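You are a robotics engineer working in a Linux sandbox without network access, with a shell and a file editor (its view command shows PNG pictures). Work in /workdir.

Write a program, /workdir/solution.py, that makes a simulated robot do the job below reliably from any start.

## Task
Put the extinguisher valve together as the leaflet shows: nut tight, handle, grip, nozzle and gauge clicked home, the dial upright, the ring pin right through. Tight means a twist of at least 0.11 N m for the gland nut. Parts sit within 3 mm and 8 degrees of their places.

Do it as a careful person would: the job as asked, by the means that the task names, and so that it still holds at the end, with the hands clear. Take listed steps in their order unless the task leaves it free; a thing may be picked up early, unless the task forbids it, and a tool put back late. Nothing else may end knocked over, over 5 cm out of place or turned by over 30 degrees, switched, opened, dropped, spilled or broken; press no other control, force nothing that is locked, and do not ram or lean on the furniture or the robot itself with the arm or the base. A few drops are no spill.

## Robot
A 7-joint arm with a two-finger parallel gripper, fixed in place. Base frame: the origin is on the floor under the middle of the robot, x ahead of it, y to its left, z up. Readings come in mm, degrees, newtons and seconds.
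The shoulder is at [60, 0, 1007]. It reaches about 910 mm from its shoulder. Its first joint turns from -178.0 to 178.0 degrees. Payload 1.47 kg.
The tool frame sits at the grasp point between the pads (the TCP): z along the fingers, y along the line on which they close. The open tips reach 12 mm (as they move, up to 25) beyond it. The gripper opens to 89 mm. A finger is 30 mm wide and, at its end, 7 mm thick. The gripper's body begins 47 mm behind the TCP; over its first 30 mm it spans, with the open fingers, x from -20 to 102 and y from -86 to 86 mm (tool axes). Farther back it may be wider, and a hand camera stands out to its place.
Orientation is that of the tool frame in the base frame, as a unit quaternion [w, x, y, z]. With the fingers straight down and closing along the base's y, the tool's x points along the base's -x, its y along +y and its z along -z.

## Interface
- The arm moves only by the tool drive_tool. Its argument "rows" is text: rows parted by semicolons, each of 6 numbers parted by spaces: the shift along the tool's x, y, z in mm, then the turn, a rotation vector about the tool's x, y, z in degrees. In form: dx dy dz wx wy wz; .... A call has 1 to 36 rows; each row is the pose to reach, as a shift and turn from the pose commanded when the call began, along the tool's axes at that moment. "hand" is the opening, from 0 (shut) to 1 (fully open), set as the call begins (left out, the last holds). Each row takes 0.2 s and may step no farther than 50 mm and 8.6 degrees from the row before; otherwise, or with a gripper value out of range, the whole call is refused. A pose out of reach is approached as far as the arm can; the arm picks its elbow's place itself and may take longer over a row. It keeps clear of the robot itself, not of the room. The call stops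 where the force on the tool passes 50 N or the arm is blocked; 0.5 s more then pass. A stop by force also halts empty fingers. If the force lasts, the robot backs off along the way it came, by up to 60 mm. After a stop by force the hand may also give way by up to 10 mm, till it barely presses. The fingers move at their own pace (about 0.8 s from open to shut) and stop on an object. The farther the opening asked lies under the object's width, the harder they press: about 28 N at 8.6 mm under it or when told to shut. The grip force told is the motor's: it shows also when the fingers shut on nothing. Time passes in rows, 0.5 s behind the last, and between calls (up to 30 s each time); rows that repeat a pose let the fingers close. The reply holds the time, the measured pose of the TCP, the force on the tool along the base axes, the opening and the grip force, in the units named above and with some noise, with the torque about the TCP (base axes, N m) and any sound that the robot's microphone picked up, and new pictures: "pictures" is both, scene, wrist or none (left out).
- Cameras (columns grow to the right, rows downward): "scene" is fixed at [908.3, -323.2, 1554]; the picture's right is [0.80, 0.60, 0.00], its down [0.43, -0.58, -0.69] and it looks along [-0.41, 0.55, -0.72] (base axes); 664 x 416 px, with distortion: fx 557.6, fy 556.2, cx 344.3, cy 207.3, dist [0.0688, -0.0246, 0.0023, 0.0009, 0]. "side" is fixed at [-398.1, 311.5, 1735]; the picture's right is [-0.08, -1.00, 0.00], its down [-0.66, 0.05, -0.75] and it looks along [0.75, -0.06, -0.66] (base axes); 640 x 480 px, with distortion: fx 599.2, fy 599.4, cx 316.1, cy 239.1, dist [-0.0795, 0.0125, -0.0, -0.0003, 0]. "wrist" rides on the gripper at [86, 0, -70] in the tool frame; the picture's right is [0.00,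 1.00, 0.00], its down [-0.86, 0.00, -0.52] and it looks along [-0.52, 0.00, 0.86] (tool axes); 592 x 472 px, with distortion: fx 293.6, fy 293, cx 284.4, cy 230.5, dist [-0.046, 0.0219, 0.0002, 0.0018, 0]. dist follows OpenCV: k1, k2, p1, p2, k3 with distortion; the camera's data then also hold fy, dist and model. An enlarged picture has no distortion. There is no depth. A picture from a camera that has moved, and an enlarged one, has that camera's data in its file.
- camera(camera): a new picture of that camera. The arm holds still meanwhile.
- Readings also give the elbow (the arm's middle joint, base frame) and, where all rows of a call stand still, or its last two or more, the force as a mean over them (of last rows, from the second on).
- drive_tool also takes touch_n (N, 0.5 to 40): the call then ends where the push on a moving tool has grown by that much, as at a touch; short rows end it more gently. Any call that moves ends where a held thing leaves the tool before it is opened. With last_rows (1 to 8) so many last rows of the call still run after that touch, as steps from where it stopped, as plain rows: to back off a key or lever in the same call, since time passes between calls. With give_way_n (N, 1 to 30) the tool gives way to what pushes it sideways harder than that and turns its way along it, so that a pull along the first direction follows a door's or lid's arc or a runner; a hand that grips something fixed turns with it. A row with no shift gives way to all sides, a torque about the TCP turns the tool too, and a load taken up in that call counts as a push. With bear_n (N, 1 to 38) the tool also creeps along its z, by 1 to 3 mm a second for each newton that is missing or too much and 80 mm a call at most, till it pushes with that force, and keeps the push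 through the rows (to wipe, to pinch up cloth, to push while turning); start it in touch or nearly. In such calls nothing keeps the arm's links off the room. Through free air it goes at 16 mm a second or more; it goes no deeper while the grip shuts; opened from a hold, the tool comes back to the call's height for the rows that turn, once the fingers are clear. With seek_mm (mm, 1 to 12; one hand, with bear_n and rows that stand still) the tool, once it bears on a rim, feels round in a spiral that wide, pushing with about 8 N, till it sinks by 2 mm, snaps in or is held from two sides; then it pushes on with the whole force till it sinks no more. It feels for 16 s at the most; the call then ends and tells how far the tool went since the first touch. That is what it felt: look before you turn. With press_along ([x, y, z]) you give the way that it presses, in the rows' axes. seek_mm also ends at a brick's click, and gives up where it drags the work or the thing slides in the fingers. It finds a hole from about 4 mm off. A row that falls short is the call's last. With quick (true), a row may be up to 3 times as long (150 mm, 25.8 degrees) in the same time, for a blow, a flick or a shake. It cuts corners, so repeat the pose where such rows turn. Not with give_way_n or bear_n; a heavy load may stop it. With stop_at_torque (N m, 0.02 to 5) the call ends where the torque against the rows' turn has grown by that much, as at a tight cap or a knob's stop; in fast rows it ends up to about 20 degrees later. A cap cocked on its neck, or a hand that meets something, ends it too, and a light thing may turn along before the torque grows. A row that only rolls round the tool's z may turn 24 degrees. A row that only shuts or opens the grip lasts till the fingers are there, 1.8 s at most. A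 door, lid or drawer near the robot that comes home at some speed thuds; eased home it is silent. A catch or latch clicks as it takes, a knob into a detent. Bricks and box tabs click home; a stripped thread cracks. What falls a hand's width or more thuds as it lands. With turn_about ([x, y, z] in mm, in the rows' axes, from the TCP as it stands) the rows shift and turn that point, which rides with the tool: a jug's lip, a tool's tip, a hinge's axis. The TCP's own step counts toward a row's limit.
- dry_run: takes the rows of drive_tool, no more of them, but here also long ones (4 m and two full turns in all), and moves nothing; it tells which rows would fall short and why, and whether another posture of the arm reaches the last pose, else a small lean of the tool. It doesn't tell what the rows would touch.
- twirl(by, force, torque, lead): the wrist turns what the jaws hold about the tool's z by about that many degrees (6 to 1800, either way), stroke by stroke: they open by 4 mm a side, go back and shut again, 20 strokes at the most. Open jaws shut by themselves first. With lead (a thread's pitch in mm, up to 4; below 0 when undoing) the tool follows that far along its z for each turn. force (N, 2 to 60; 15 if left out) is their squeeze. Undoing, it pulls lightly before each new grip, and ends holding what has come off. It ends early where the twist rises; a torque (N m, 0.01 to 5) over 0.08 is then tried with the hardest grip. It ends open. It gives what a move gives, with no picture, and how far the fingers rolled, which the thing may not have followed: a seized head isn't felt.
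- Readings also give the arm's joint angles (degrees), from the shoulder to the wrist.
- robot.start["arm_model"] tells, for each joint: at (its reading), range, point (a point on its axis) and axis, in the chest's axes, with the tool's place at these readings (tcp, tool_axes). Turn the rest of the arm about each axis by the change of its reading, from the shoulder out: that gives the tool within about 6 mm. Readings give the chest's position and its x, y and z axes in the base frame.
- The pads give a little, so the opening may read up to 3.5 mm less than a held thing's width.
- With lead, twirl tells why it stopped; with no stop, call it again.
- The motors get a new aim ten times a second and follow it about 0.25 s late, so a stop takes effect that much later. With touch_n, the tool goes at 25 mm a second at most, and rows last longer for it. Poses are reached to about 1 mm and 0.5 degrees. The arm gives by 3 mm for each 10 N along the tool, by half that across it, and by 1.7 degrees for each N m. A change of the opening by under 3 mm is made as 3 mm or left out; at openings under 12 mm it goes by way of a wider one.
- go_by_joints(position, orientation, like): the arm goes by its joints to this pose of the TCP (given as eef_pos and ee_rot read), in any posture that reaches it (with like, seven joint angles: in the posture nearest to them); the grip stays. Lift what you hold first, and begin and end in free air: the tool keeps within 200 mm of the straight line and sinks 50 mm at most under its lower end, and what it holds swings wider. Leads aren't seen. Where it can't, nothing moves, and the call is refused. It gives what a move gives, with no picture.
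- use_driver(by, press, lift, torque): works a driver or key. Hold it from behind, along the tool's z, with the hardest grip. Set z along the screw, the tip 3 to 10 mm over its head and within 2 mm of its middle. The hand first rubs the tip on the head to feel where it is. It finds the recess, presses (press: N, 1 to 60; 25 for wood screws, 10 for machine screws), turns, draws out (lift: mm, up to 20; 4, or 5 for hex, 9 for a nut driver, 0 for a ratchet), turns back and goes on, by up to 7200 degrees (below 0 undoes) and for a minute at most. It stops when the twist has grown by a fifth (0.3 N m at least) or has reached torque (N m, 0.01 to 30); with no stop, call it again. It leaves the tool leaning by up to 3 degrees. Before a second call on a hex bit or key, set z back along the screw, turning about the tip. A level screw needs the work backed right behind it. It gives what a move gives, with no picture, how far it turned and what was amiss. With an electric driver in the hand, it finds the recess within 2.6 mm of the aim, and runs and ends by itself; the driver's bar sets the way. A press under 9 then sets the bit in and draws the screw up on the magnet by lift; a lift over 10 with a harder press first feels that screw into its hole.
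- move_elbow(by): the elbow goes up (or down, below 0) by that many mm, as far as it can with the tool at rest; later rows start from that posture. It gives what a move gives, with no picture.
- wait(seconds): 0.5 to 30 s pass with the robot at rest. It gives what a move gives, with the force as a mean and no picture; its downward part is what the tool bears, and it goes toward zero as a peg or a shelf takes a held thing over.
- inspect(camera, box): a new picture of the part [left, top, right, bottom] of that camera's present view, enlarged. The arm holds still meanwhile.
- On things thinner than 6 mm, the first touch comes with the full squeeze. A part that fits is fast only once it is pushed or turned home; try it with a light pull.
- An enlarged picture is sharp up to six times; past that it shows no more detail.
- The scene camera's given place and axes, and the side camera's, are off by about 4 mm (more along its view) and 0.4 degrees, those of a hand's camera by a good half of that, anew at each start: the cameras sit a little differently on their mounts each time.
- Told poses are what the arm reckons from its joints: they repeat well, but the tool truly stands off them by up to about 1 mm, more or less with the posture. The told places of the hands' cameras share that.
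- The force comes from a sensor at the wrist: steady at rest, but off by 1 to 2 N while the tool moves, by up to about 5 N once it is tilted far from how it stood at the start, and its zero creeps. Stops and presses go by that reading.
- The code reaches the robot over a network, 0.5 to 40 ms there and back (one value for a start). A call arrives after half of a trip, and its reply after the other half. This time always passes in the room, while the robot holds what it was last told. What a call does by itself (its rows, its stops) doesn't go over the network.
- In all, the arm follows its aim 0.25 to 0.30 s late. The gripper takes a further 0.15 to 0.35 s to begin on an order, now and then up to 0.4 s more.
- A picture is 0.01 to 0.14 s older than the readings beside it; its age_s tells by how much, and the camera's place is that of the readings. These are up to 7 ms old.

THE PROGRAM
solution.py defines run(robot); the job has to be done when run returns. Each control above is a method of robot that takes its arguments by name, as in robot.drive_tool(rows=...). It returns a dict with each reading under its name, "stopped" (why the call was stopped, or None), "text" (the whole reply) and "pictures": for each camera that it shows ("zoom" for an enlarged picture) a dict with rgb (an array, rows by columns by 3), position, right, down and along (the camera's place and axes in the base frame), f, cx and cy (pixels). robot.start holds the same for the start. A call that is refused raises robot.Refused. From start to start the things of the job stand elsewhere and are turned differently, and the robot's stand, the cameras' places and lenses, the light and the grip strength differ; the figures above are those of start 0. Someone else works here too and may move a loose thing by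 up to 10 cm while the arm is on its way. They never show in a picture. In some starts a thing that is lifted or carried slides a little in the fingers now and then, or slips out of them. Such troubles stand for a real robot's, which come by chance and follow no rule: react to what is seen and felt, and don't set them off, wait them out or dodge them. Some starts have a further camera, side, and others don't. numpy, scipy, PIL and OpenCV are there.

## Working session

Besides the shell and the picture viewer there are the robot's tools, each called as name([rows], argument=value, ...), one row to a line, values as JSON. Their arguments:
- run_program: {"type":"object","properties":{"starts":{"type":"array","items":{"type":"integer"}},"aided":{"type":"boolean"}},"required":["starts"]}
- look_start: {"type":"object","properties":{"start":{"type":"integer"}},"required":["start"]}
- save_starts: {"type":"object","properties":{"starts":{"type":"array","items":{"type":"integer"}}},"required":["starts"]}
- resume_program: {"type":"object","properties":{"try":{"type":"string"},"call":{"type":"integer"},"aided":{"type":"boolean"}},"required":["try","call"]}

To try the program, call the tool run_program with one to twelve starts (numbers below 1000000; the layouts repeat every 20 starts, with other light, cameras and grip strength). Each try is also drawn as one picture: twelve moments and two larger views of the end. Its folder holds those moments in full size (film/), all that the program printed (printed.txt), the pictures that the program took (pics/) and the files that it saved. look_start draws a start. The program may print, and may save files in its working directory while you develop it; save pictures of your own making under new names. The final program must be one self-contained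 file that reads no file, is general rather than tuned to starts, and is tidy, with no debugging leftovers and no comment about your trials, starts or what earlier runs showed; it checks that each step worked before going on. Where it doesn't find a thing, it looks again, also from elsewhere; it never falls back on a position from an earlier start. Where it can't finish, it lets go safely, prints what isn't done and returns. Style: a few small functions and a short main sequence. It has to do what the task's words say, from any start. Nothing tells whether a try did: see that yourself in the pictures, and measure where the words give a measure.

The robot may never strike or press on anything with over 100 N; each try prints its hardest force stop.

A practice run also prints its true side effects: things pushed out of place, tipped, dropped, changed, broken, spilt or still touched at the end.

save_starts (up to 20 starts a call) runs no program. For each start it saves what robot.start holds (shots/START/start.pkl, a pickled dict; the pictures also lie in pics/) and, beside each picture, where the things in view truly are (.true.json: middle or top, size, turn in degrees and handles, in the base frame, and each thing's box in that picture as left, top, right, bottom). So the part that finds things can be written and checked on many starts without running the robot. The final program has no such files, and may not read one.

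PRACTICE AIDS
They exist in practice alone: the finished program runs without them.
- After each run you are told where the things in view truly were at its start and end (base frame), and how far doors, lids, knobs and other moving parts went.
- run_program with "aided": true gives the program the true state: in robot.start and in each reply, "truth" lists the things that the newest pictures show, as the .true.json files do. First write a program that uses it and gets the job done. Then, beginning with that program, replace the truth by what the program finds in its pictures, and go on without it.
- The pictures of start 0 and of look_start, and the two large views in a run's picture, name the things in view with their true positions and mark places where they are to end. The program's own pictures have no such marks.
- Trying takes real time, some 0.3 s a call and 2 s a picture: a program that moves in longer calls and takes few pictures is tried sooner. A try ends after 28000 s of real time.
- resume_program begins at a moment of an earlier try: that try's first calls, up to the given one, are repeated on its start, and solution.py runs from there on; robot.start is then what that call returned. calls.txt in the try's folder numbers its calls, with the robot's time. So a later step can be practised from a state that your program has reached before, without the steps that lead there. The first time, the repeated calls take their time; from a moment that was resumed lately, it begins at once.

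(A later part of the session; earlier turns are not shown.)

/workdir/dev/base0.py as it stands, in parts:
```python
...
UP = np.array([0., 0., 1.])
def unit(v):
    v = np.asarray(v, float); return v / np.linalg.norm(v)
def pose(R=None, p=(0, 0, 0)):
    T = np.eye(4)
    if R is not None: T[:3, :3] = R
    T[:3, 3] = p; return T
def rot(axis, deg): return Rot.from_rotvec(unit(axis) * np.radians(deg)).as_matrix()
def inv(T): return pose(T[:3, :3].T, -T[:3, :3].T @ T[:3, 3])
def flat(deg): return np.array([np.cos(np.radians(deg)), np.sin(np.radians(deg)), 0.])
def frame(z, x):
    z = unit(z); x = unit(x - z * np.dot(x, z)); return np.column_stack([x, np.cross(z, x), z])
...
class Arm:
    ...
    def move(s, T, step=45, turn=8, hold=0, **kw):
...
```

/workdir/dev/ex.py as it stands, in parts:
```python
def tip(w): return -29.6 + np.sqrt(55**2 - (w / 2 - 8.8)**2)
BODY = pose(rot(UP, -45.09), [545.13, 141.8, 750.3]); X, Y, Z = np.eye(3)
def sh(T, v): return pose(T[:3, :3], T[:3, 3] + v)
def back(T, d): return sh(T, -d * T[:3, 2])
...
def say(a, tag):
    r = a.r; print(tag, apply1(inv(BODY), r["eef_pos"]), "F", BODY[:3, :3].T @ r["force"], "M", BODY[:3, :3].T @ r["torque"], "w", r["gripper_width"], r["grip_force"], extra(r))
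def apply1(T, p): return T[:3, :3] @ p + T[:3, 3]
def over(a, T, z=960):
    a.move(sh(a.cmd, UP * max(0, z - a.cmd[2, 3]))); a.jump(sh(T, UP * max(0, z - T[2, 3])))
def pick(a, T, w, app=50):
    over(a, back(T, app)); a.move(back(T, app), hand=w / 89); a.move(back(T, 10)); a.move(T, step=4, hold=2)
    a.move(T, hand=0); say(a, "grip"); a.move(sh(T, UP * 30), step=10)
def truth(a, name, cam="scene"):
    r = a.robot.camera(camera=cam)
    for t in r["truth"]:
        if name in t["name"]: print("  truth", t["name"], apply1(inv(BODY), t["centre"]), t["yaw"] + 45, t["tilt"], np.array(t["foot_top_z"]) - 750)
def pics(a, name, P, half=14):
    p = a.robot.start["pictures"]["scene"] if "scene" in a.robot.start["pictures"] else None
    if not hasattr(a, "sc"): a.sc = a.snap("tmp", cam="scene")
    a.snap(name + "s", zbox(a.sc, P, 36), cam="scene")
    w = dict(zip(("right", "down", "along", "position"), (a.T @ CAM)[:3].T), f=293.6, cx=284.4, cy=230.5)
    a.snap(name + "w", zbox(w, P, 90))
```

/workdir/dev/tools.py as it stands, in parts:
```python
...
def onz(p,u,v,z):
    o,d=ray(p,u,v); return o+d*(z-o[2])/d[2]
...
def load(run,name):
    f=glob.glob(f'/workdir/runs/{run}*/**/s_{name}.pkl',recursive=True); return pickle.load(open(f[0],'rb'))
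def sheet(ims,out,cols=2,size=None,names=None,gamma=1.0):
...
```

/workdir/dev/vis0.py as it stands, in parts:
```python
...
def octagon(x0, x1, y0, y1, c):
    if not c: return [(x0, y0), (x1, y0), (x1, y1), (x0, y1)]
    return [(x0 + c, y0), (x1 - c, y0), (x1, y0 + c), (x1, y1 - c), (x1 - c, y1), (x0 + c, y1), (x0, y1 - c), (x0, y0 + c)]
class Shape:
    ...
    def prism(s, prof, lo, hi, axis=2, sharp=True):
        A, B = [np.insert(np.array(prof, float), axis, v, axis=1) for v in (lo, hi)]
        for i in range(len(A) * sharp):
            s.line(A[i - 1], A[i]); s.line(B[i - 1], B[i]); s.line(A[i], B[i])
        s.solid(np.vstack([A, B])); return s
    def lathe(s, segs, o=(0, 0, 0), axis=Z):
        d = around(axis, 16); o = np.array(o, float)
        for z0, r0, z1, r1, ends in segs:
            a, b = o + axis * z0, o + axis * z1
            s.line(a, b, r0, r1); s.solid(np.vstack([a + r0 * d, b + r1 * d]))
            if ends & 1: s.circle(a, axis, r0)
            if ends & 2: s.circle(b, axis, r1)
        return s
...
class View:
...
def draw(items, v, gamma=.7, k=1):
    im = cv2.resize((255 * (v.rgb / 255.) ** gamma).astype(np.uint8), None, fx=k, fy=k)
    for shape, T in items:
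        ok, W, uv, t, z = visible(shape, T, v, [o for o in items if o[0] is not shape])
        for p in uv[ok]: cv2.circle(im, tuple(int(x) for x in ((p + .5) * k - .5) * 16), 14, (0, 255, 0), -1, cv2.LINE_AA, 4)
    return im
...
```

run_program(starts=[2], aided=true)

```text
start 2: the program ran to its end; ended at 63 s after 57 calls; force stops 0; side effects: valve gland is still touched; picture: runs/007_start2/film.png
truly, at the start (base frame, mm): valve spring middle [642.0, 187.0, 762.0], turned 7.0 degrees; valve stem middle [606.0, 221.0, 772.0], turned -73.0 degrees; ring pin middle [702.0, 92.0, 791.0], turned -62.0 degrees; gland nut middle [533.0, -40.0, 758.0], turned 146.0 degrees; carrying handle middle [516.0, 294.0, 769.0], turned -173.0 degrees; squeeze grip middle [363.0, 154.0, 758.0], turned 158.0 degrees; pressure gauge middle [683.0, -148.0, 762.0], turned -45.0 degrees; nozzle middle [719.0, -86.0, 759.0], turned -79.0 degrees; valve parts holder middle [661.0, 36.0, 762.0], turned -62.0 degrees
truly, at the end (base frame, mm): valve spring middle [545.0, 143.0, 826.0], turned -12.0 degrees; valve stem middle [545.0, 143.0, 851.0], turned 15.0 degrees; ring pin middle [702.0, 92.0, 791.0], turned -62.0 degrees; gland nut middle [546.0, 143.0, 853.0], turned -125.0 degrees; carrying handle middle [516.0, 294.0, 769.0], turned -173.0 degrees; squeeze grip middle [363.0, 154.0, 758.0], turned 158.0 degrees; pressure gauge middle [683.0, -148.0, 762.0], turned -45.0 degrees; nozzle middle [719.0, -86.0, 759.0], turned -79.0 degrees; valve parts holder middle [661.0, 36.0, 762.0], turned -62.0 degrees; leaflet middle [710.0, 375.0, 883.0], turned -44.0 degrees; tap bonnet middle [786.0, -126.0, 759.0], turned 135.0 degrees; tap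 bonnet middle [836.0, -76.0, 759.0], turned 135.0 degrees; tap bonnet middle [885.0, -27.0, 759.0], turned 135.0 degrees; tap plunger middle [839.0, -165.0, 773.0], turned 135.0 degrees; tap plunger middle [882.0, -122.0, 773.0], turned 135.0 degrees
grip [37.16 98.89 42.4 ] F [-0.07  0.21  0.1 ] M [-0.04 -0.01  0.  ] w 14.3 27.6 ['mean force: [0.06, 0.11, 0.09]']
spring in [ -0.16   0.12 126.1 ] F [ 0.   0.  -0.1] M [-0.01  0.01  0.  ] w 13.9 27.7 []
  truth valve spring [-0.94  0.76 75.7 ] 33.0 0 [64. 88.]
grip [-13.75  97.4   55.1 ] F [-0.07  0.21  0.1 ] M [-0.01 -0.03  0.  ] w 8.1 27.7 ['mean force: [0.02, 0.22, 0.08]']
stem in [  1.18   0.76 134.2 ] F [-0.42 -0.14  0.6 ] M [-0.01 -0.04  0.  ] w 8.1 27.7 ["stopped in row 14: the force on the tool changed by as much as was asked; the commanded pose now lies on the row's line, as far along as the tool got"]
  truth valve stem [ -0.23   0.05 100.7 ] 60.0 0 [ 79. 123.]
grip [ 120.33 -139.06   29.5 ] F [-0.14  0.14  0.  ] M [-0.02 -0.02 -0.01] w 27.3 28.0 ['mean force: [0.02, 0.18, -0.07]']
nut on [  1.25   0.97 124.4 ] F [ 1.34  2.9  -0.1 ] M [-0.01 -0.04  0.  ] w 27.3 28.1 ["stopped in row 20: the force on the tool changed by as much as was asked; the commanded pose now lies on the row's line, as far along as the tool got"]
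  +1 [  1.25   0.97 124.4 ] F [0.99 2.41 1.6 ] M [-0.04 -0.03  0.  ] w 27.3 27.6 ['mean force: [2.38, 1.0, 1.61]']
  +1 [  1.25   0.97 124.3 ] F [0.63 1.63 3.4 ] M [-0.04 -0.01  0.  ] w 27.3 28.0 ['mean force: [1.68, 0.75, 3.31]']
  +1 [  1.25   0.97 124.3 ] F [0.07 0.92 5.2 ] M [-0.09 -0.01  0.  ] w 27.3 28.2 ['mean force: [0.76, 0.48, 5.23]']
  +1 [  1.25   0.97 124.3 ] F [-0.28 -0.    7.  ] M [-0.09  0.01 -0.01] w 27.3 27.6 ['mean force: [-0.1, 0.19, 6.91]']
  truth valve spring [-0.94  0.76 75.7 ] 33.0 0 [64. 88.]
  truth valve stem [ -0.94   0.76 100.7 ] 60.0 0 [ 79. 123.]
  truth ring pin [146.02  75.94  40.7 ] -17.0 4 [ 3. 79.]
  truth gland nut [ -0.24   1.46 102.7 ] -80.0 0 [ 95. 110.]
  truth carrying handle [-128.36   86.82   18.7 ] -128.0 90 [ 0. 38.]
  truth squeeze grip [-137.22 -120.37    7.7 ] 203.0 0 [ 0. 16.]
  truth pressure gauge [ 302.58 -106.96   11.7 ] 0.0 0 [ 0. 25.]
  truth nozzle [284.08 -37.69   8.7 ] -34.0 86 [-6. 24.]
  truth valve parts holder [156.73   7.37  11.7 ] -17.0 0 [ 0. 25.]
  truth leaflet [-48.76 281.4  132.7 ] 1.0 0 [  0. 265.]
  truth tap bonnet [359.71 -18.48   8.7 ] 180.0 0 [ 0. 18.]
  truth tap bonnet [359.6   52.23   8.7 ] 180.0 0 [ 0. 18.]
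  truth tap bonnet [359.49 121.53   8.7 ] 180.0 0 [ 0. 18.]
  truth tap plunger [424.75  -8.48  22.7 ] 180.0 0 [ 0. 46.]
  truth tap plunger [424.66  52.34  22.7 ] 180.0 0 [ 0. 46.]
```

```bash
cd /workdir; python3 -c "
import sys; sys.path.insert(0,'dev')
from tools import *
L=lambda n:load('007',n)
sheet([L(n) for n in ['aw','cw','dw','ew','fw','fs']],'v/b.png',cols=3,gamma=0.7,size=(444,354))
"
cat > dev/e5.py <<'EOF'
def run(robot):
    a = Arm(robot); N = BODY[:3, 3] + UP * 99
    print(robot.start.keys())
    for i in range(4):
        a.r = robot.twirl(by=720, force=20, torque=0.2, lead=1.5); say(a, "twirl"); print(a.r["text"][-400:], a.r["joint angles"])
        a.cmd = a.T
        r = robot.camera(camera="scene"); print([t for t in r["truth"] if t["name"] in ("gland nut", "valve stem")])
        if a.r["stopped"]: break
EOF
cat dev/base0.py dev/ex.py dev/e5.py > solution.py; tail -3 runs/007_start2/calls.txt
```

```text
55 63.1 s inspect
56 63.1 s inspect
57 63.1 s camera
```

View /workdir/v/b.png

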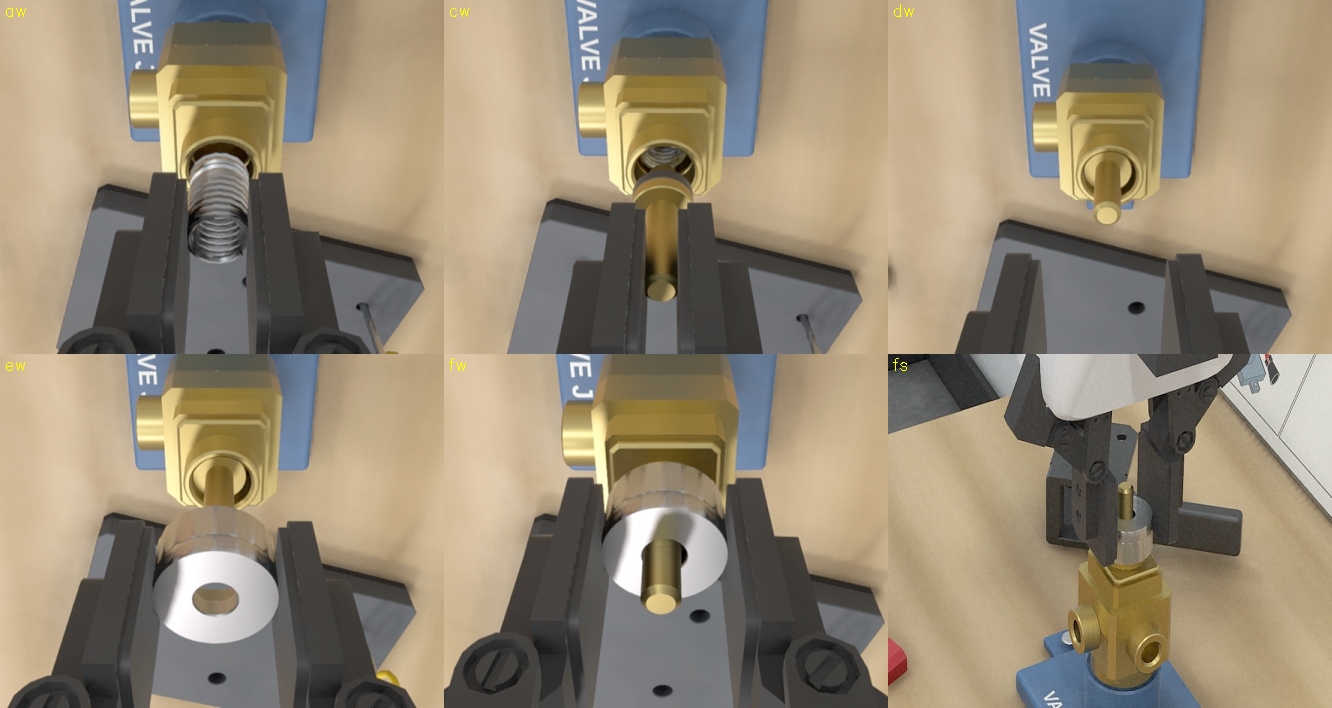

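resume_program(try="007_start2", call=57, aided=true)

```text
start 2: the program ran to its end; ended at 143 s after 4 calls; force stops 0; side effects: none; picture: runs/008_start2/film.png
truly, at the start (base frame, mm): valve spring middle [642.0, 187.0, 762.0], turned 7.0 degrees; valve stem middle [606.0, 221.0, 772.0], turned -73.0 degrees; ring pin middle [702.0, 92.0, 791.0], turned -62.0 degrees; gland nut middle [533.0, -40.0, 758.0], turned 146.0 degrees; carrying handle middle [516.0, 294.0, 769.0], turned -173.0 degrees; squeeze grip middle [363.0, 154.0, 758.0], turned 158.0 degrees; pressure gauge middle [683.0, -148.0, 762.0], turned -45.0 degrees; nozzle middle [719.0, -86.0, 759.0], turned -79.0 degrees; valve parts holder middle [661.0, 36.0, 762.0], turned -62.0 degrees
truly, at the end (base frame, mm): valve spring middle [545.0, 143.0, 826.0], turned -12.0 degrees; valve stem middle [545.0, 143.0, 851.0], turned 15.0 degrees; ring pin middle [702.0, 92.0, 791.0], turned -62.0 degrees; gland nut middle [546.0, 143.0, 848.0], turned -121.0 degrees; carrying handle middle [516.0, 294.0, 769.0], turned -173.0 degrees; squeeze grip middle [363.0, 154.0, 758.0], turned 158.0 degrees; pressure gauge middle [683.0, -148.0, 762.0], turned -45.0 degrees; nozzle middle [719.0, -86.0, 759.0], turned -79.0 degrees; valve parts holder middle [661.0, 36.0, 762.0], turned -62.0 degrees; leaflet middle [710.0, 375.0, 883.0], turned -44.0 degrees; tap bonnet middle [786.0, -126.0, 759.0], turned 135.0 degrees; tap bonnet middle [836.0, -76.0, 759.0], turned 135.0 degrees; tap bonnet middle [885.0, -27.0, 759.0], turned 135.0 degrees; tap plunger middle [839.0, -165.0, 773.0], turned 135.0 degrees; tap plunger middle [882.0, -122.0, 773.0], turned 135.0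 degrees
dict_keys(['stopped', 'text', 'time_s', 'eef_pos', 'ee_rot', 'force', 'torque', 'gripper_width', 'grip_force', 'joint angles', 'elbow', 'chest position', 'chest axes', 'taken', 'truth', 'pictures', 'arm_model'])
twirl [  0.61   0.9  121.9 ] F [-0.07  0.07  0.1 ] M [-0.02 -0.02 -0.01] w 41.2 0.1 ['mean force: [-0.11, -0.07, -0.02]', 'fingers rolled: 720.0', 'strokes: 5']
 [546.2, 142.0, 872.2]
ee_rot: [0.001, 0.924, -0.383, 0.002]
force: [0.0, 0.1, 0.1]
mean force: [-0.11, -0.07, -0.02]
torque: [-0.03, 0.0, -0.01]
gripper_width: 41.2
grip_force: 0.1
joint angles: [19.9, 13.3, -3.8, 116.8, 0.9, 49.8, 60.9]
elbow: [172.2, 37.0, 1280.1]
chest position: [-0.0, 0.1, 1007.0]
chest axes: [[1.0, 0.0, 0.0], [0.0, 1.0, 0.0], [0.0, 0.0, 1.0]]
fingers rolled: 720.0
strokes: 5 [19.9, 13.3, -3.8, 116.8, 0.9, 49.8, 60.9]
[{'name': 'valve stem', 'centre': [545.0, 143.0, 851.0], 'size': [16.0, 16.0, 44.0], 'yaw': 15.0, 'tilt': 0, 'foot_top_z': [829.0, 873.0]}, {'name': 'gland nut', 'centre': [546.0, 143.0, 850.0], 'size': [26.0, 26.0, 16.0], 'yaw': -125.0, 'tilt': 0, 'foot_top_z': [842.0, 857.0]}]
twirl [ -0.02   0.97 121.4 ] F [-0.14 -0.14 -0.1 ] M [ 0.02 -0.04  0.  ] w 40.9 0.1 ['mean force: [-0.23, 0.11, -0.2]', 'fingers rolled: 363.0', 'strokes: 5', 'stopped: the twist at the wrist rose to the torque asked for']
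force: [-0.2, 0.0, -0.1]
mean force: [-0.23, 0.11, -0.2]
torque: [-0.01, -0.04, 0.0]
gripper_width: 40.9
grip_force: 0.1
joint angles: [13.2, 13.1, 3.4, 117.2, -1.5, 49.3, 17.2]
elbow: [173.9, 29.9, 1280.0]
chest position: [-0.0, 0.1, 1007.0]
chest axes: [[1.0, 0.0, 0.0], [0.0, 1.0, 0.0], [0.0, 0.0, 1.0]]
fingers rolled: 363.0
strokes: 5
stopped: the twist at the wrist rose to the torque asked for [13.2, 13.1, 3.4, 117.2, -1.5, 49.3, 17.2]
[{'name': 'valve stem', 'centre': [545.0, 143.0, 851.0], 'size': [16.0, 16.0, 44.0], 'yaw': 15.0, 'tilt': 0, 'foot_top_z': [829.0, 873.0]}, {'name': 'gland nut', 'centre': [546.0, 143.0, 848.0], 'size': [26.0, 26.0, 16.0], 'yaw': -121.0, 'tilt': 0, 'foot_top_z': [840.0, 856.0]}]
```

```bash
cd /workdir; tail -4 runs/008_start2/calls.txt; cat >> dev/ex.py <<'EOF'
def push(a, d, total, fmax=42, step=1.5):
    for i in range(int(total / step)):
        a.move(sh(a.cmd, d * step), hold=2); say(a, "  +")
        if -np.dot(a.r["force"], d) > fmax or a.r["stopped"] or "click" in a.r["text"]: break
def tool_at(z, x, tip_at, w): return pose(frame(z, x), tip_at - unit(z) * tip(w))
EOF
cat > dev/e6.py <<'EOF'
def run(robot):
    a = Arm(robot)
    H = pose(frame(flat(96.74), flat(186.74)), [486.03, 262.62, 768.69])
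    c, s = np.cos(np.radians(48)), np.sin(np.radians(48))
    G = tool_at(-Y * c - Z * s, Y, np.array([2, -3, 25.]), 46)
    pick(a, H @ G, 62)
    H2 = pose(rot(UP, 180), [450, 20, 750])
    T = H2 @ G; over(a, T); a.move(sh(T, UP * 6)); a.move(sh(T, -UP * 3), step=2, touch_n=3); say(a, "down"); pics(a, "a", H2[:3, 3] + UP * 20)
    a.move(a.cmd, hand=.7, hold=3); a.move(back(a.cmd, 60)); truth(a, "handle")
    G = tool_at(-Z, -X, np.array([0, 0, 22.]), 38)
    pick(a, H2 @ G, 54, 60)
    T = BODY @ pose(None, [0, 0, 77]) @ G; over(a, T, 1020); a.move(sh(T, UP * 50), hold=2); pics(a, "b", BODY[:3, 3] + UP * 120)
    a.move(sh(T, -UP * 1), step=2, touch_n=3); say(a, "handle touch"); print(apply1(inv(BODY), T[:3, 3]))
    push(a, -UP, 30); pics(a, "c", BODY[:3, 3] + UP * 100); truth(a, "handle")
    a.move(sh(a.T, 0), hold=1); a.move(a.cmd, hand=.6, hold=3); a.move(back(a.cmd, 60)); truth(a, "handle")
    P = pose(rot(UP, 157.65), [316.65, 172.29, 750]); G = tool_at(-Z, -X, np.array([-10, 0, 8.5]), 28)
    pick(a, P @ G, 44)
    T = BODY @ pose(None, [20.3, 0, 123]) @ G; over(a, T, 1020); a.move(sh(T, UP * 15), hold=2); pics(a, "d", BODY[:3, 3] + UP * 130)
    a.move(sh(T, -UP * 3), step=2, touch_n=3); say(a, "grip touch"); print(apply1(inv(BODY), T[:3, 3]))
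    push(a, -UP, 24); pics(a, "e", BODY[:3, 3] + UP * 130); truth(a, "grip")
    a.move(sh(a.T, 0), hold=1); a.move(a.cmd, hand=.5, hold=3); a.move(back(a.cmd, 60)); truth(a, "grip"); pics(a, "f", BODY[:3, 3] + UP * 130)
EOF
cat dev/base0.py dev/ex.py dev/e6.py > solution.py
```

```text
58 105.1 s twirl
59 105.1 s camera
60 142.8 s twirl
61 142.8 s camera
```

resume_program(try="008_start2", call=61, aided=true)

```text
start 2: the program ran to its end; ended at 254 s after 95 calls; force stops 0; side effects: none; picture: runs/009_start2/film.png
truly, at the start (base frame, mm): valve spring middle [642.0, 187.0, 762.0], turned 7.0 degrees; valve stem middle [606.0, 221.0, 772.0], turned -73.0 degrees; ring pin middle [702.0, 92.0, 791.0], turned -62.0 degrees; gland nut middle [533.0, -40.0, 758.0], turned 146.0 degrees; carrying handle middle [516.0, 294.0, 769.0], turned -173.0 degrees; squeeze grip middle [363.0, 154.0, 758.0], turned 158.0 degrees; pressure gauge middle [683.0, -148.0, 762.0], turned -45.0 degrees; nozzle middle [719.0, -86.0, 759.0], turned -79.0 degrees; valve parts holder middle [661.0, 36.0, 762.0], turned -62.0 degrees
truly, at the end (base frame, mm): valve stem middle [545.0, 143.0, 851.0], turned 15.0 degrees; ring pin middle [702.0, 92.0, 791.0], turned -62.0 degrees; gland nut middle [546.0, 143.0, 848.0], turned -121.0 degrees; carrying handle middle [523.0, 166.0, 855.0], turned -45.0 degrees; squeeze grip middle [525.0, 164.0, 882.0], turned -45.0 degrees; pressure gauge middle [683.0, -148.0, 762.0], turned -45.0 degrees; nozzle middle [719.0, -86.0, 759.0], turned -79.0 degrees; valve parts holder middle [661.0, 36.0, 762.0], turned -62.0 degrees; leaflet middle [710.0, 375.0, 883.0], turned -44.0 degrees; tap bonnet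 middle [786.0, -126.0, 759.0], turned 135.0 degrees; tap bonnet middle [836.0, -76.0, 759.0], turned 135.0 degrees; tap bonnet middle [885.0, -27.0, 759.0], turned 135.0 degrees
dle [-37.    -0.01 102.7 ] 0.0 12 [ 64. 142.]
grip [-174.32 -136.48   33.7 ] F [-0.07 -0.07  0.1 ] M [ 0.02 -0.01  0.  ] w 27.9 27.9 ['mean force: [-0.15, 0.0, 0.16]']
grip touch [  9.88  -0.29 167.1 ] F [0.21 0.07 0.4 ] M [-0.01 -0.    0.01] w 27.9 28.4 ["stopped in row 4: the force on the tool changed by as much as was asked; the commanded pose now lies on the row's line, as far along as the tool got"]
[ 10.3    0.   156.65]
  + [  9.95  -0.22 167.  ] F [ 0.   -0.14  2.4 ] M [-0.04  0.02  0.01] w 27.9 27.7 ['mean force: [-0.09, -0.19, 2.21]']
  + [  9.95   0.07 167.  ] F [-0.49 -1.2   5.8 ] M [-0.14  0.1   0.02] w 27.9 27.9 ['mean force: [-1.22, -0.54, 5.69]']
  + [  9.95   0.21 166.9 ] F [-0.99 -2.12  7.6 ] M [-0.17  0.13  0.04] w 27.9 28.2 ['mean force: [-2.19, -0.8, 7.55]']
  + [ 10.09   0.35 166.8 ] F [-1.69 -3.54 10.9 ] M [-0.28  0.2   0.02] w 27.9 28.4 ['mean force: [-3.71, -1.3, 10.73]']
  + [ 10.16   0.42 166.8 ] F [-2.26 -4.25 12.6 ] M [-0.33  0.2   0.02] w 27.9 28.4 ['mean force: [-4.6, -1.51, 12.53]']
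  + [ 10.16   0.28 166.7 ] F [-2.04 -4.03 15.3 ] M [-0.34  0.25  0.03] w 27.9 28.3 ['mean force: [-4.52, -1.52, 15.25]']
  + [ 10.3    0.56 166.6 ] F [-2.89 -5.87 17.1 ] M [-0.42  0.29  0.02] w 27.9 27.2 ['mean force: [-6.26, -2.09, 17.16]']
  + [ 10.37   0.49 166.4 ] F [-2.75 -5.17 18.2 ] M [-0.4   0.27  0.03] w 27.9 27.4 ['mean force: [-5.65, -1.76, 18.2]']
  + [ 10.73   0.84 166.2 ] F [-3.03 -5.87 20.9 ] M [-0.47  0.34  0.03] w 27.9 27.9 ['mean force: [-6.35, -2.0, 20.89]']
  + [ 11.01   0.99 166.1 ] F [-3.53 -6.65 22.8 ] M [-0.52  0.36  0.03] w 27.9 27.8 ['mean force: [-7.26, -2.26, 22.81]']
  + [ 11.22   1.06 165.8 ] F [-3.74 -7.29 24.3 ] M [-0.56  0.4   0.03] w 27.9 28.1 ['mean force: [-7.81, -2.49, 24.29]']
  + [ 10.37   1.2  156.9 ] F [-1.76 -3.04 13.  ] M [-0.12  0.06  0.01] w 27.9 27.9 ['mean force: [-3.24, -1.2, 12.8]', 'heard: snap, snap']
  + [ 10.3    1.27 156.9 ] F [-2.54 -4.39 14.9 ] M [-0.15  0.08  0.01] w 27.9 28.3 ['mean force: [-4.83, -1.3, 14.89]']
  + [ 10.37   1.34 156.9 ] F [-3.17 -5.73 18.2 ] M [-0.22  0.12  0.01] w 27.9 27.5 ['mean force: [-6.37, -1.77, 18.08]']
  + [ 10.37   1.34 156.9 ] F [-3.74 -6.58 19.9 ] M [-0.23  0.13  0.02] w 27.9 28.3 ['mean force: [-7.29, -2.0, 19.88]']
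  + [ 10.37   1.34 156.9 ] F [-4.44 -8.   23.2 ] M [-0.3   0.17  0.01] w 27.9 27.8 ['mean force: [-8.83, -2.48, 23.12]']
  truth squeeze grip [-29.93   1.42 131.7 ] 0.0 0 [124. 140.]
  truth squeeze grip [-29.93   1.42 131.7 ] 0.0 0 [124. 140.]
```

```bash
cd /workdir; head -c 2500 runs/009_start2/printed.txt; tail -1 runs/009_start2/calls.txt; python3 -c "
import sys; sys.path.insert(0,'dev')
from tools import *
L=lambda n:load('009',n)
sheet([L(n) for n in ['as','bw','cs','dw','es','fs']],'v/b.png',cols=3,gamma=0.6,size=(480,330))
"
```

```text
grip [-161.92   68.6    31.8 ] F [-0.21  0.21  0.  ] M [-0.04 -0.04 -0.01] w 45.6 27.2 ['mean force: [0.01, 0.3, 0.02]']
down [  27.25 -163.6    42.2 ] F [ 0.   -0.28  0.1 ] M [ 0.   -0.01 -0.02] w 45.6 27.6 ["stopped in row 5: the force on the tool changed by as much as was asked; the commanded pose now lies on the row's line, as far along as the tool got"]
  truth carrying handle [  42.4  -129.99   26.7 ] 225.0 0 [ 0. 54.]
grip [  17.97 -153.65   46.3 ] F [-0.14 -0.14  0.2 ] M [ 0.01 -0.04  0.01] w 37.5 27.8 ['mean force: [-0.18, 0.05, 0.15]']
handle touch [  0.19  -0.23 151.9 ] F [-0.35 -0.35  0.5 ] M [ 0.01 -0.04  0.01] w 37.5 28.0 ["stopped in row 13: the force on the tool changed by as much as was asked; the commanded pose now lies on the row's line, as far along as the tool got"]
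[  0.     0.   123.45]
  + [  0.26  -0.16 151.8 ] F [-0.21 -0.07  2.3 ] M [ 0.04 -0.06  0.01] w 37.5 27.8 ['mean force: [-0.48, 0.01, 2.11]']
  + [  0.33  -0.09 151.8 ] F [-1.13 -1.84  6.1 ] M [ 0.03 -0.01  0.01] w 37.5 27.6 ['mean force: [-2.06, -0.49, 5.93]']
  + [ -0.16   0.12 147.1 ] F [ 0.07  2.47 -0.9 ] M [ 0.11 -0.06  0.  ] w 37.5 27.9 ['mean force: [-0.6, 0.44, 3.47]']
  + [ -0.16   0.26 145.6 ] F [-0.14  0.71 -0.7 ] M [ 0.01 -0.04  0.  ] w 37.5 27.7 ['mean force: [0.59, 0.78, -0.6]']
  + [ -0.37   0.05 145.1 ] F [0.49 2.48 0.3 ] M [ 0.12 -0.08  0.  ] w 37.5 27.2 ['mean force: [1.69, 1.19, 0.09]']
  + [  0.4    0.12 143.2 ] F [-0.92  2.05  0.1 ] M [ 0.11 -0.02  0.01] w 37.5 28.2 ['mean force: [0.83, 1.93, 0.09]']
  + [  0.4   -0.02 142.7 ] F [0.07 2.9  0.5 ] M [ 0.13 -0.06  0.  ] w 37.5 27.9 ['mean force: [2.02, 1.96, 0.51]']
  + [  0.33   0.05 141.2 ] F [-0.    2.97  0.8 ] M [ 0.13 -0.04 -0.01] w 37.5 27.4 ['mean force: [2.0, 2.07, 0.76]']
  + [ -0.02   0.12 140.  ] F [-0.    2.83  0.8 ] M [ 0.11 -0.04  0.  ] w 37.5 27.4 ['mean force: [2.01, 1.99, 0.8]']
  + [  0.05   0.05 138.1 ] F [0.07 2.62 0.7 ] M [ 0.13 -0.04  0.  ] w 37.5 28.0 ['mean force: [1.91, 1.87, 0.64]']
  + [  0.12   0.26 135.1 ] F [-0.   1.7 -0.8] M [ 0.04 -0.07  0.01] w 37.5 28.2 ['mean force: [1.47, 1.51, -0.23]']
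  + [ -0.16   0.12 134.6 ] F [0.28 2.55 0.5 ] M [ 0.11 -0.08  0.01] w 37.5 27.9 ['mean force: [1.91, 1.45, 0.34]']
  + [ -0.16   0.26 133.8 ] F [-0.71 -0.    2.6 ] M [ 0.06 -0.06  0.01] w 37.5 27.6 ['mean force: [-0.42, 0.6, 2.7]']
  + [ -0.16   0.26 133.8 ] F [-1.13 -0.85  4.4 ] M [ 0.04 -0.08  0.01] w 37.5 27.3 ['mean force: [-1.5, 0.13, 4.44]']
  + [ -0.23   0.33 133.8 ] F [-1.98 -2.55156 253.6 s inspect
```

View /workdir/v/b.png

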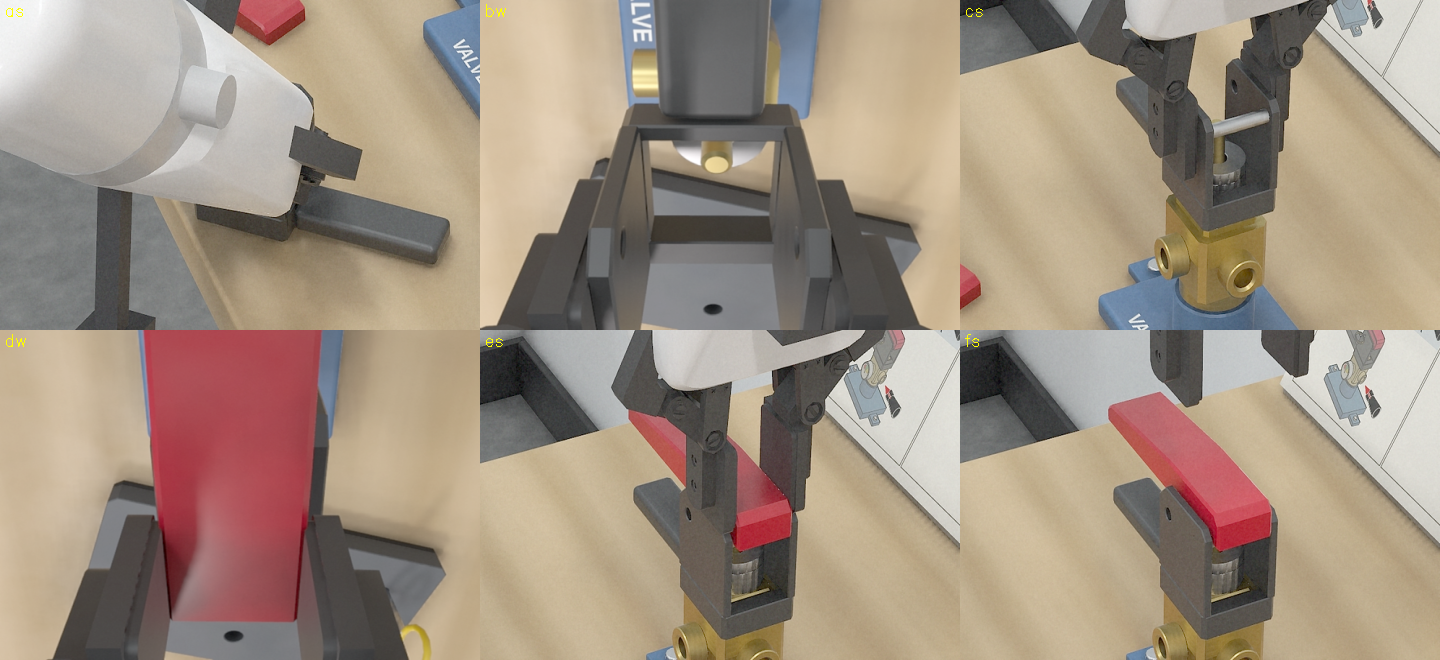

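```bash
cd /workdir; sed -n 19,28p runs/009_start2/printed.txt | cut -c1-110; cat > dev/e7.py <<'EOF'
def say(a, tag):
    r = a.r; print(tag, apply1(inv(BODY), r["eef_pos"]), "F", BODY[:3, :3].T @ r["force"], "w", r["gripper_width"], r.get("heard", ""), "STOP" if r["stopped"] else "")
def push(a, d, total, fmax=42, step=2):
    for i in range(int(total / step)):
        a.move(sh(a.cmd, d * step), hold=2); say(a, "  +")
        if -np.dot(a.r["force"], d) > fmax or a.r["stopped"] or "snap" in a.r["text"]: break
def run(robot):
    a = Arm(robot); BX, BY = BODY[:3, 0], BODY[:3, 1]
    P = pose(Rot.from_euler("ZYX", [-62.42, -1.58, -3.4], degrees=True).as_matrix(), [699.94, 89.46, 752.68])
    G = tool_at(-Z, -X, np.array([0, 0, 52.]), 3)
    pick(a, P @ G, 25); a.move(back(a.cmd, 20))
    goal = BODY @ pose(np.column_stack([Z * 0 + X, Z, -Y]) @ rot(Z, 0), [-11.9, 24.8, 119])
    T = goal @ G; print(T); over(a, back(T, 70), 1000); a.move(back(T, 50), hold=2); say(a, "pre"); print(a.q); pics(a, "a", BODY[:3, 3] + UP * 119 - BY * 25); truth(a, "pin")
    a.move(back(T, -2), step=2, touch_n=3); say(a, "pin touch"); print(apply1(inv(BODY), T[:3, 3])); pics(a, "b", BODY[:3, 3] + UP * 119 - BY * 25)
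    push(a, BY, 8, 10); truth(a, "pin")
    a.move(sh(a.T, 0), hold=1); a.move(a.cmd, hand=.25, hold=3); a.move(back(a.cmd, 70)); truth(a, "pin")
    # gauge: Z out of the dial, Y = green
    P = pose(rot(UP, -45), [682.2, -148.4, 749.5]); c = s = .7071
    G = tool_at(-Z * c - Y * s, -Y, np.array([0, -7, 13.]), 30)
    pick(a, P @ G, 46)
    goal = BODY @ pose(np.column_stack([X, Z, -Y]), [0, -18, 60]); T = goal @ G
    over(a, sh(T, -BY * 60), 1000); a.move(sh(T, -BY * 60)); a.move(sh(T, -BY * 15), hold=2); pics(a, "c", goal[:3, 3] - BY * 20); truth(a, "gauge")
    a.move(sh(T, BY * 1), step=2, touch_n=3); say(a, "gauge touch"); print(apply1(inv(BODY), T[:3, 3]))
    push(a, BY, 30); pics(a, "d", goal[:3, 3] - BY * 20)
    a.move(sh(a.T, 0), hold=1); a.move(a.cmd, hand=.5, hold=3); a.move(sh(a.cmd, -BY * 60)); truth(a, "gauge")
    P = pose(frame(np.array([-.966, .25, .07]), np.cross(UP, [-.966, .25, .07])), [745.15, -93.43, 756.15]); print(P)
    c, s = np.cos(np.radians(35)), np.sin(np.radians(35))
    G = tool_at(-Y * c - Z * s, -Z, np.array([0, 2, 24.]), 18)
    pick(a, P @ G, 36)
    goal = BODY @ pose(np.column_stack([Y, Z, X]), [21, 0, 60]); T = goal @ G
    over(a, sh(T, BX * 60), 1000); a.move(sh(T, BX * 60)); a.move(sh(T, BX * 15), hold=2); pics(a, "e", goal[:3, 3] + BX * 20); truth(a, "nozzle")
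EOF
cat dev/base0.py dev/ex.py dev/e7.py > solution.py; python3 - <<'EOF'
import sys; sys.path.insert(0,'/workdir/dev')
from tools import *
p=load('005','ga0z'); im=p['rgb'].astype(int); m=(im[...,1]>im[...,0]+25); v,u=np.nonzero(m); P=onz(p,u.mean(),v.mean(),775); C=onz(p,(1663-1440)*592/480,188*592/480,775); d=P-C; print(np.degrees(np.arctan2(d[1],d[0])), np.linalg.norm(d))
EOF
```

```text
  + [ -0.16   0.26 133.8 ] F [-0.71 -0.    2.6 ] M [ 0.06 -0.06  0.01] w 37.5 27.6 ['mean force: [-0.42, 0.6, 
  + [ -0.16   0.26 133.8 ] F [-1.13 -0.85  4.4 ] M [ 0.04 -0.08  0.01] w 37.5 27.3 ['mean force: [-1.5, 0.13, 
  + [ -0.23   0.33 133.8 ] F [-1.98 -2.55  7.8 ] M [ 0.02 -0.08  0.  ] w 37.5 27.9 ['mean force: [-3.24, -0.39
  + [ -0.16   0.26 133.8 ] F [-1.27 -0.57  8.6 ] M [-0.09 -0.12  0.02] w 37.5 27.8 ['mean force: [-1.39, 0.22,
  + [ -0.02   0.54 133.8 ] F [-2.05 -1.77 12.2 ] M [-0.18 -0.13  0.  ] w 37.5 27.5 ['mean force: [-2.88, -0.26
  + [ -0.09   0.62 133.7 ] F [-2.26 -1.7  12.8 ] M [-0.18 -0.13  0.  ] w 37.5 27.7 ['mean force: [-4.15, -0.49
  + [ -0.02   0.83 133.6 ] F [-2.9  -2.34 15.7 ] M [-0.26 -0.18 -0.01] w 37.5 27.2 ['mean force: [-5.57, -0.8,
  + [  0.4    1.11 133.4 ] F [-4.3  -7.01 20.1 ] M [-0.11 -0.18 -0.08] w 37.5 27.5 ['mean force: [-6.15, -0.83
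  truth carrying handle [-34.18   1.41 113.7 ] 0.0 0 [ 87. 142.]
  truth carrying handle [-37.    -0.01 102.7 ] 0.0 12 [ 64. 142.]
43.8576275021276 7.03807346808414
```

resume_program(try="009_start2", call=156, aided=true)

```text
start 2: the program crashed; ended at 269 s after 10 calls; force stops 0; side effects: valve pin is still touched; picture: runs/010_start2/film.png
truly, at the start (base frame, mm): valve spring middle [642.0, 187.0, 762.0], turned 7.0 degrees; valve stem middle [606.0, 221.0, 772.0], turned -73.0 degrees; ring pin middle [702.0, 92.0, 791.0], turned -62.0 degrees; gland nut middle [533.0, -40.0, 758.0], turned 146.0 degrees; carrying handle middle [516.0, 294.0, 769.0], turned -173.0 degrees; squeeze grip middle [363.0, 154.0, 758.0], turned 158.0 degrees; pressure gauge middle [683.0, -148.0, 762.0], turned -45.0 degrees; nozzle middle [719.0, -86.0, 759.0], turned -79.0 degrees; valve parts holder middle [661.0, 36.0, 762.0], turned -62.0 degrees
truly, at the end (base frame, mm): valve stem middle [545.0, 143.0, 851.0], turned 15.0 degrees; ring pin middle [701.0, 93.0, 962.0], turned -62.0 degrees; gland nut middle [546.0, 143.0, 848.0], turned -121.0 degrees; carrying handle middle [523.0, 166.0, 855.0], turned -45.0 degrees; squeeze grip middle [525.0, 164.0, 882.0], turned -45.0 degrees; pressure gauge middle [683.0, -148.0, 762.0], turned -45.0 degrees; nozzle middle [719.0, -86.0, 759.0], turned -79.0 degrees; valve parts holder middle [661.0, 36.0, 763.0], turned -62.0 degrees; leaflet middle [710.0, 375.0, 883.0], turned -44.0 degrees; tap bonnet middle [836.0, -76.0, 759.0], turned 135.0 degrees; tap bonnet middle [885.0, -27.0, 759.0], turned 135.0 degrees; tap bonnet middle [786.0, -126.0, 759.0], turned 135.0 degrees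; tap plunger middle [882.0, -122.0, 773.0], turned 135.0 degrees; tap plunger middle [924.0, -80.0, 773.0], turned 135.0 degrees; tap plunger middle [839.0, -165.0, 773.0], turned 135.0 degrees; tap spring middle [928.0, -168.0, 767.0], turned 135.0 degrees
grip [145.66  77.99  79.4 ] F [0.  0.  0.1] w 4.0  
[[ -0.71   0.     0.71 499.82]
 [  0.71   0.     0.71 113.44]
 [  0.     1.     0.   869.3 ]
 [  0.     0.     0.     1.  ]]
Traceback (most recent call last):
  File "solution.py", line 135, in run
    T = goal @ G; print(T); over(a, back(T, 70), 1000); a.move(back(T, 50), hold=2); say(a, "pre"); print(a.q); pics(a, "a", BODY[:3, 3] + UP * 119 - BY * 25); truth(a, "pin")
                            ~~~~^^^^^^^^^^^^^^^^^^^^^^
  File "solution.py", line 104, in over
    a.move(sh(a.cmd, UP * max(0, z - a.cmd[2, 3]))); a.jump(sh(T, UP * max(0, z - T[2, 3])))
                                                     ~~~~~~^^^^^^^^^^^^^^^^^^^^^^^^^^^^^^^^^
  File "solution.py", line 74, in jump
    s.r = s.robot.go_by_joints(position=[float(x) for x in T[:3, 3]], orientation=[float(x) for x in quat(T[:3, :3])], **kw)
          ~~~~~~~~~~~~~~~~~~~~^^^^^^^^^^^^^^^^^^^^^^^^^^^^^^^^^^^^^^^^^^^^^^^^^^^^^^^^^^^^^^^^^^^^^^^^^^^^^^^^^^^^^^^^^^^^^^
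Refused: it found no way there; nothing moved
```

```bash
cd /workdir
cat > dev/kin1.py <<'EOF'
import numpy as np
from base0 import *
class Chain:
    def __init__(s, start):
        m = start["arm_model"]; C = pose(np.array(start["chest axes"]).T, start["chest position"])
        s.at = np.array(m["at"]); s.lo, s.hi = np.array(m["range"]).T
        s.pt = np.array(m["point"]) @ C[:3, :3].T + C[:3, 3]
        s.ax = np.array([unit(a) for a in m["axis"]]) @ C[:3, :3].T
        s.T0 = C @ pose(np.array(m["tool_axes"]).T, m["tcp"])
    def fk(s, q):
        n = len(q); T = np.tile(np.eye(4), (n, 1, 1)); P = np.zeros((n, 7, 3)); A = np.zeros((n, 7, 3))
        for i in range(7):
            A[:, i] = T[:, :3, :3] @ s.ax[i]; P[:, i] = T[:, :3, :3] @ s.pt[i] + T[:, :3, 3]
            T[:, :3, :3] = T[:, :3, :3] @ Rot.from_rotvec(np.outer(np.radians(q[:, i] - s.at[i]), s.ax[i])).as_matrix()
            T[:, :3, 3] = P[:, i] - T[:, :3, :3] @ s.pt[i]
        return T @ s.T0, P, A
    def ik(s, T, q, its=50):
        q = q.copy()
        for it in range(its):
            F, P, A = s.fk(q)
            e = np.hstack([(T[:, :3, 3] - F[:, :3, 3]) / 300, Rot.from_matrix(T[:, :3, :3] @ F[:, :3, :3].transpose(0, 2, 1)).as_rotvec()])
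            J = np.concatenate([np.cross(A, F[:, None, :3, 3] - P) / 300, A], 2)
            dq = np.degrees(J @ np.linalg.solve(J.transpose(0, 2, 1) @ J + 1e-3 * np.eye(6), e[..., None]))[..., 0]
            q += dq * np.minimum(1, 20 / (np.abs(dq).max(1, keepdims=True) + 1e-9))
            q[:, 6] = (q[:, 6] + 180) % 360 - 180
            q = np.clip(q, s.lo + 3, s.hi - 3)
        return q, np.abs(e).max(1) < 2e-3
EOF
cat > dev/k1.py <<'EOF'
import sys; sys.path.insert(0,'dev')
from tools import *
from kin1 import *
import time
J=[]
for i in range(20):
    s=pickle.load(open(f'shots/{i}/start.pkl','rb'));p=s['pictures']['scene'];im=cv2.GaussianBlur(p['rgb'],(0,0),1).astype(float)
    m=(im[...,2]>1.45*im[...,0]+3)&(im[...,2]>25);n,l,st,c=cv2.connectedComponentsWithStats(cv2.dilate(m.astype(np.uint8),np.ones((5,5))))
    best=None
    for k in np.argsort(-st[1:,4])[:6]+1:
        P=onz(p,*c[k],762);d=np.linalg.norm(P[:2]-[60,0])
        if st[k,4]>400 and (best is None or d<best[0]): best=(d,P)
    J.append(best[1]);print(i,best[1][:2].round(),round(best[0]),end=' | ')
K=Chain(s);print()
q=np.zeros((8,7));q[:,3]=[0,10,20,30,120,150,170,178];F,P,A=K.fk(q);print(np.linalg.norm(P[:,4]-P[:,0],axis=1));print(P[0],F[0])
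for r in (430,470,500,550,600,650):
    out=[]
    for beta in (0,30,45,60,75,-30,-45,-60,-75):
        o=''
        for sgn in (1,-1):
            z=flat(beta);T=pose(frame(z,sgn*np.cross(UP,z)),np.array([60+r-27,0,869])-25*z)
            q0=np.array([[b,10,j3,120,j5,j6,0] for b in (-beta*.6,) for j3 in (-40,0,40) for j5 in (-150,-90,0,90,150) for j6 in (-50,50,90)],float)
            q,ok=K.ik(np.tile(T,(len(q0),1,1)),q0);P=K.fk(q)[1];ok&=P[:,3,2]>1000
            o+='%d/'%(q[ok,3].min()) if ok.any() else '-/'
        out.append(f'{beta}:{o}')
    print(r,*out)
EOF
time python3 dev/k1.py
```

```text
0 [625. 269.] 626 | 1 [595. 216.] 577 | 2 [558. 127.] 514 | 3 [ 429. -158.] 401 | 4 [ 581. -196.] 556 | 5 [486. 268.] 503 | 6 [452. 236.] 458 | 7 [449. 230.] 452 | 8 [548. 124.] 503 | 9 [589. 233.] 578 | 10 [448. 233.] 452 | 11 [385. 284.] 431 | 12 [510. 232.] 506 | 13 [588. 230.] 576 | 14 [471. 263.] 488 | 15 [514. 235.] 511 | 16 [160. 530.] 540 | 17 [471. 198.] 456 | 18 [ 434. -223.] 435 | 19 [552. 261.] 557 | 
[636.03 644.78 648.66 647.63 431.44 293.01 190.85 149.41]
[[  60.1     0.   1006.9 ]
 [  60.1     0.   1006.9 ]
 [  60.16    0.01 1299.91]
 [ 112.59    0.06 1299.85]
 [  35.08    0.01 1642.44]
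 [  35.08    0.01 1642.44]
 [ -40.91   -0.   1739.47]] [[  -1.      0.      0.    -40.94]
 [  -0.     -1.     -0.     -0.08]
 [   0.     -0.      1.   1889.27]
 [   0.      0.      0.      1.  ]]
430 0:177/177/ 30:153/153/ 45:139/136/ 60:120/119/ 75:101/103/ -30:153/153/ -45:136/139/ -60:119/120/ -75:103/101/
470 0:170/170/ 30:147/147/ 45:132/130/ 60:112/114/ 75:91/93/ -30:147/147/ -45:130/132/ -60:114/112/ -75:93/91/
500 0:165/165/ 30:141/141/ 45:127/125/ 60:106/107/ 75:82/84/ -30:141/141/ -45:125/127/ -60:107/106/ -75:84/82/
550 0:155/155/ 30:131/132/ 45:116/116/ 60:93/94/ 75:63/64/ -30:132/131/ -45:116/116/ -60:94/93/ -75:64/63/
600 0:137/137/ 30:120/120/ 45:103/103/ 60:76/77/ 75:93/93/ -30:120/120/ -45:103/103/ -60:77/76/ -75:93/93/
650 0:124/124/ 30:108/108/ 45:88/89/ 60:54/54/ 75:80/80/ -30:108/108/ -45:89/88/ -60:54/54/ -75:80/80/
real	0m3.607s
user	0m3.329s
sys	0m0.185s
```

```bash
cd /workdir; cat > dev/g1.py <<'EOF'
import sys; sys.path.insert(0,'dev')
from tools import *
from vis0 import *
def tip(w): return -29.6 + np.sqrt(55**2 - (w / 2 - 8.8)**2)
def hand(w):
    S=Shape(6.1);t,h=tip(w),w/2
    for k in (1,-1):
        S.prism([(k*h,t),(k*(h+7),t),(k*(h+7),t-20),(k*h,t-20)],-15,15,0)
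        S.prism([(k*h,t-20),(k*(h+13),t-20),(k*(h+20),t-42),(k*(52+.385*w),-38),(k*(52+.385*w),-62),(k*h,-62)],-16,16,0)
    S.prism([(-20,-47),(20,-47),(38,-140),(-38,-140)],-52,52,1)
    S.prism(octagon(-62,-25,-130,-85,0),-20,20,1)
    S.prism([(70.6,-79.3),(101.4,-60.7),(117,-86),(86,-105)],-18,18,1)
    S.prism([(90,-85),(98,-95),(38,-135),(30,-125)],-6,6,1)
    S.lathe([(-290,48,-140,48,3)])
    return S
ims=[]
for n in ['hand0','hand1','handb0','handb2']:
    p=load('006',n);v=View(p);ims.append(draw([(hand(p['width']),p['tool'])],v,.6,2)[:830,300:1000] if 'b' not in n else draw([(hand(p['width']),p['tool'])],v,.6,2)[60:890,350:1050])
sheet(ims,'v/a.png',cols=4,size=(420,498))
EOF
python3 dev/g1.py
```

```text
(no output)
```

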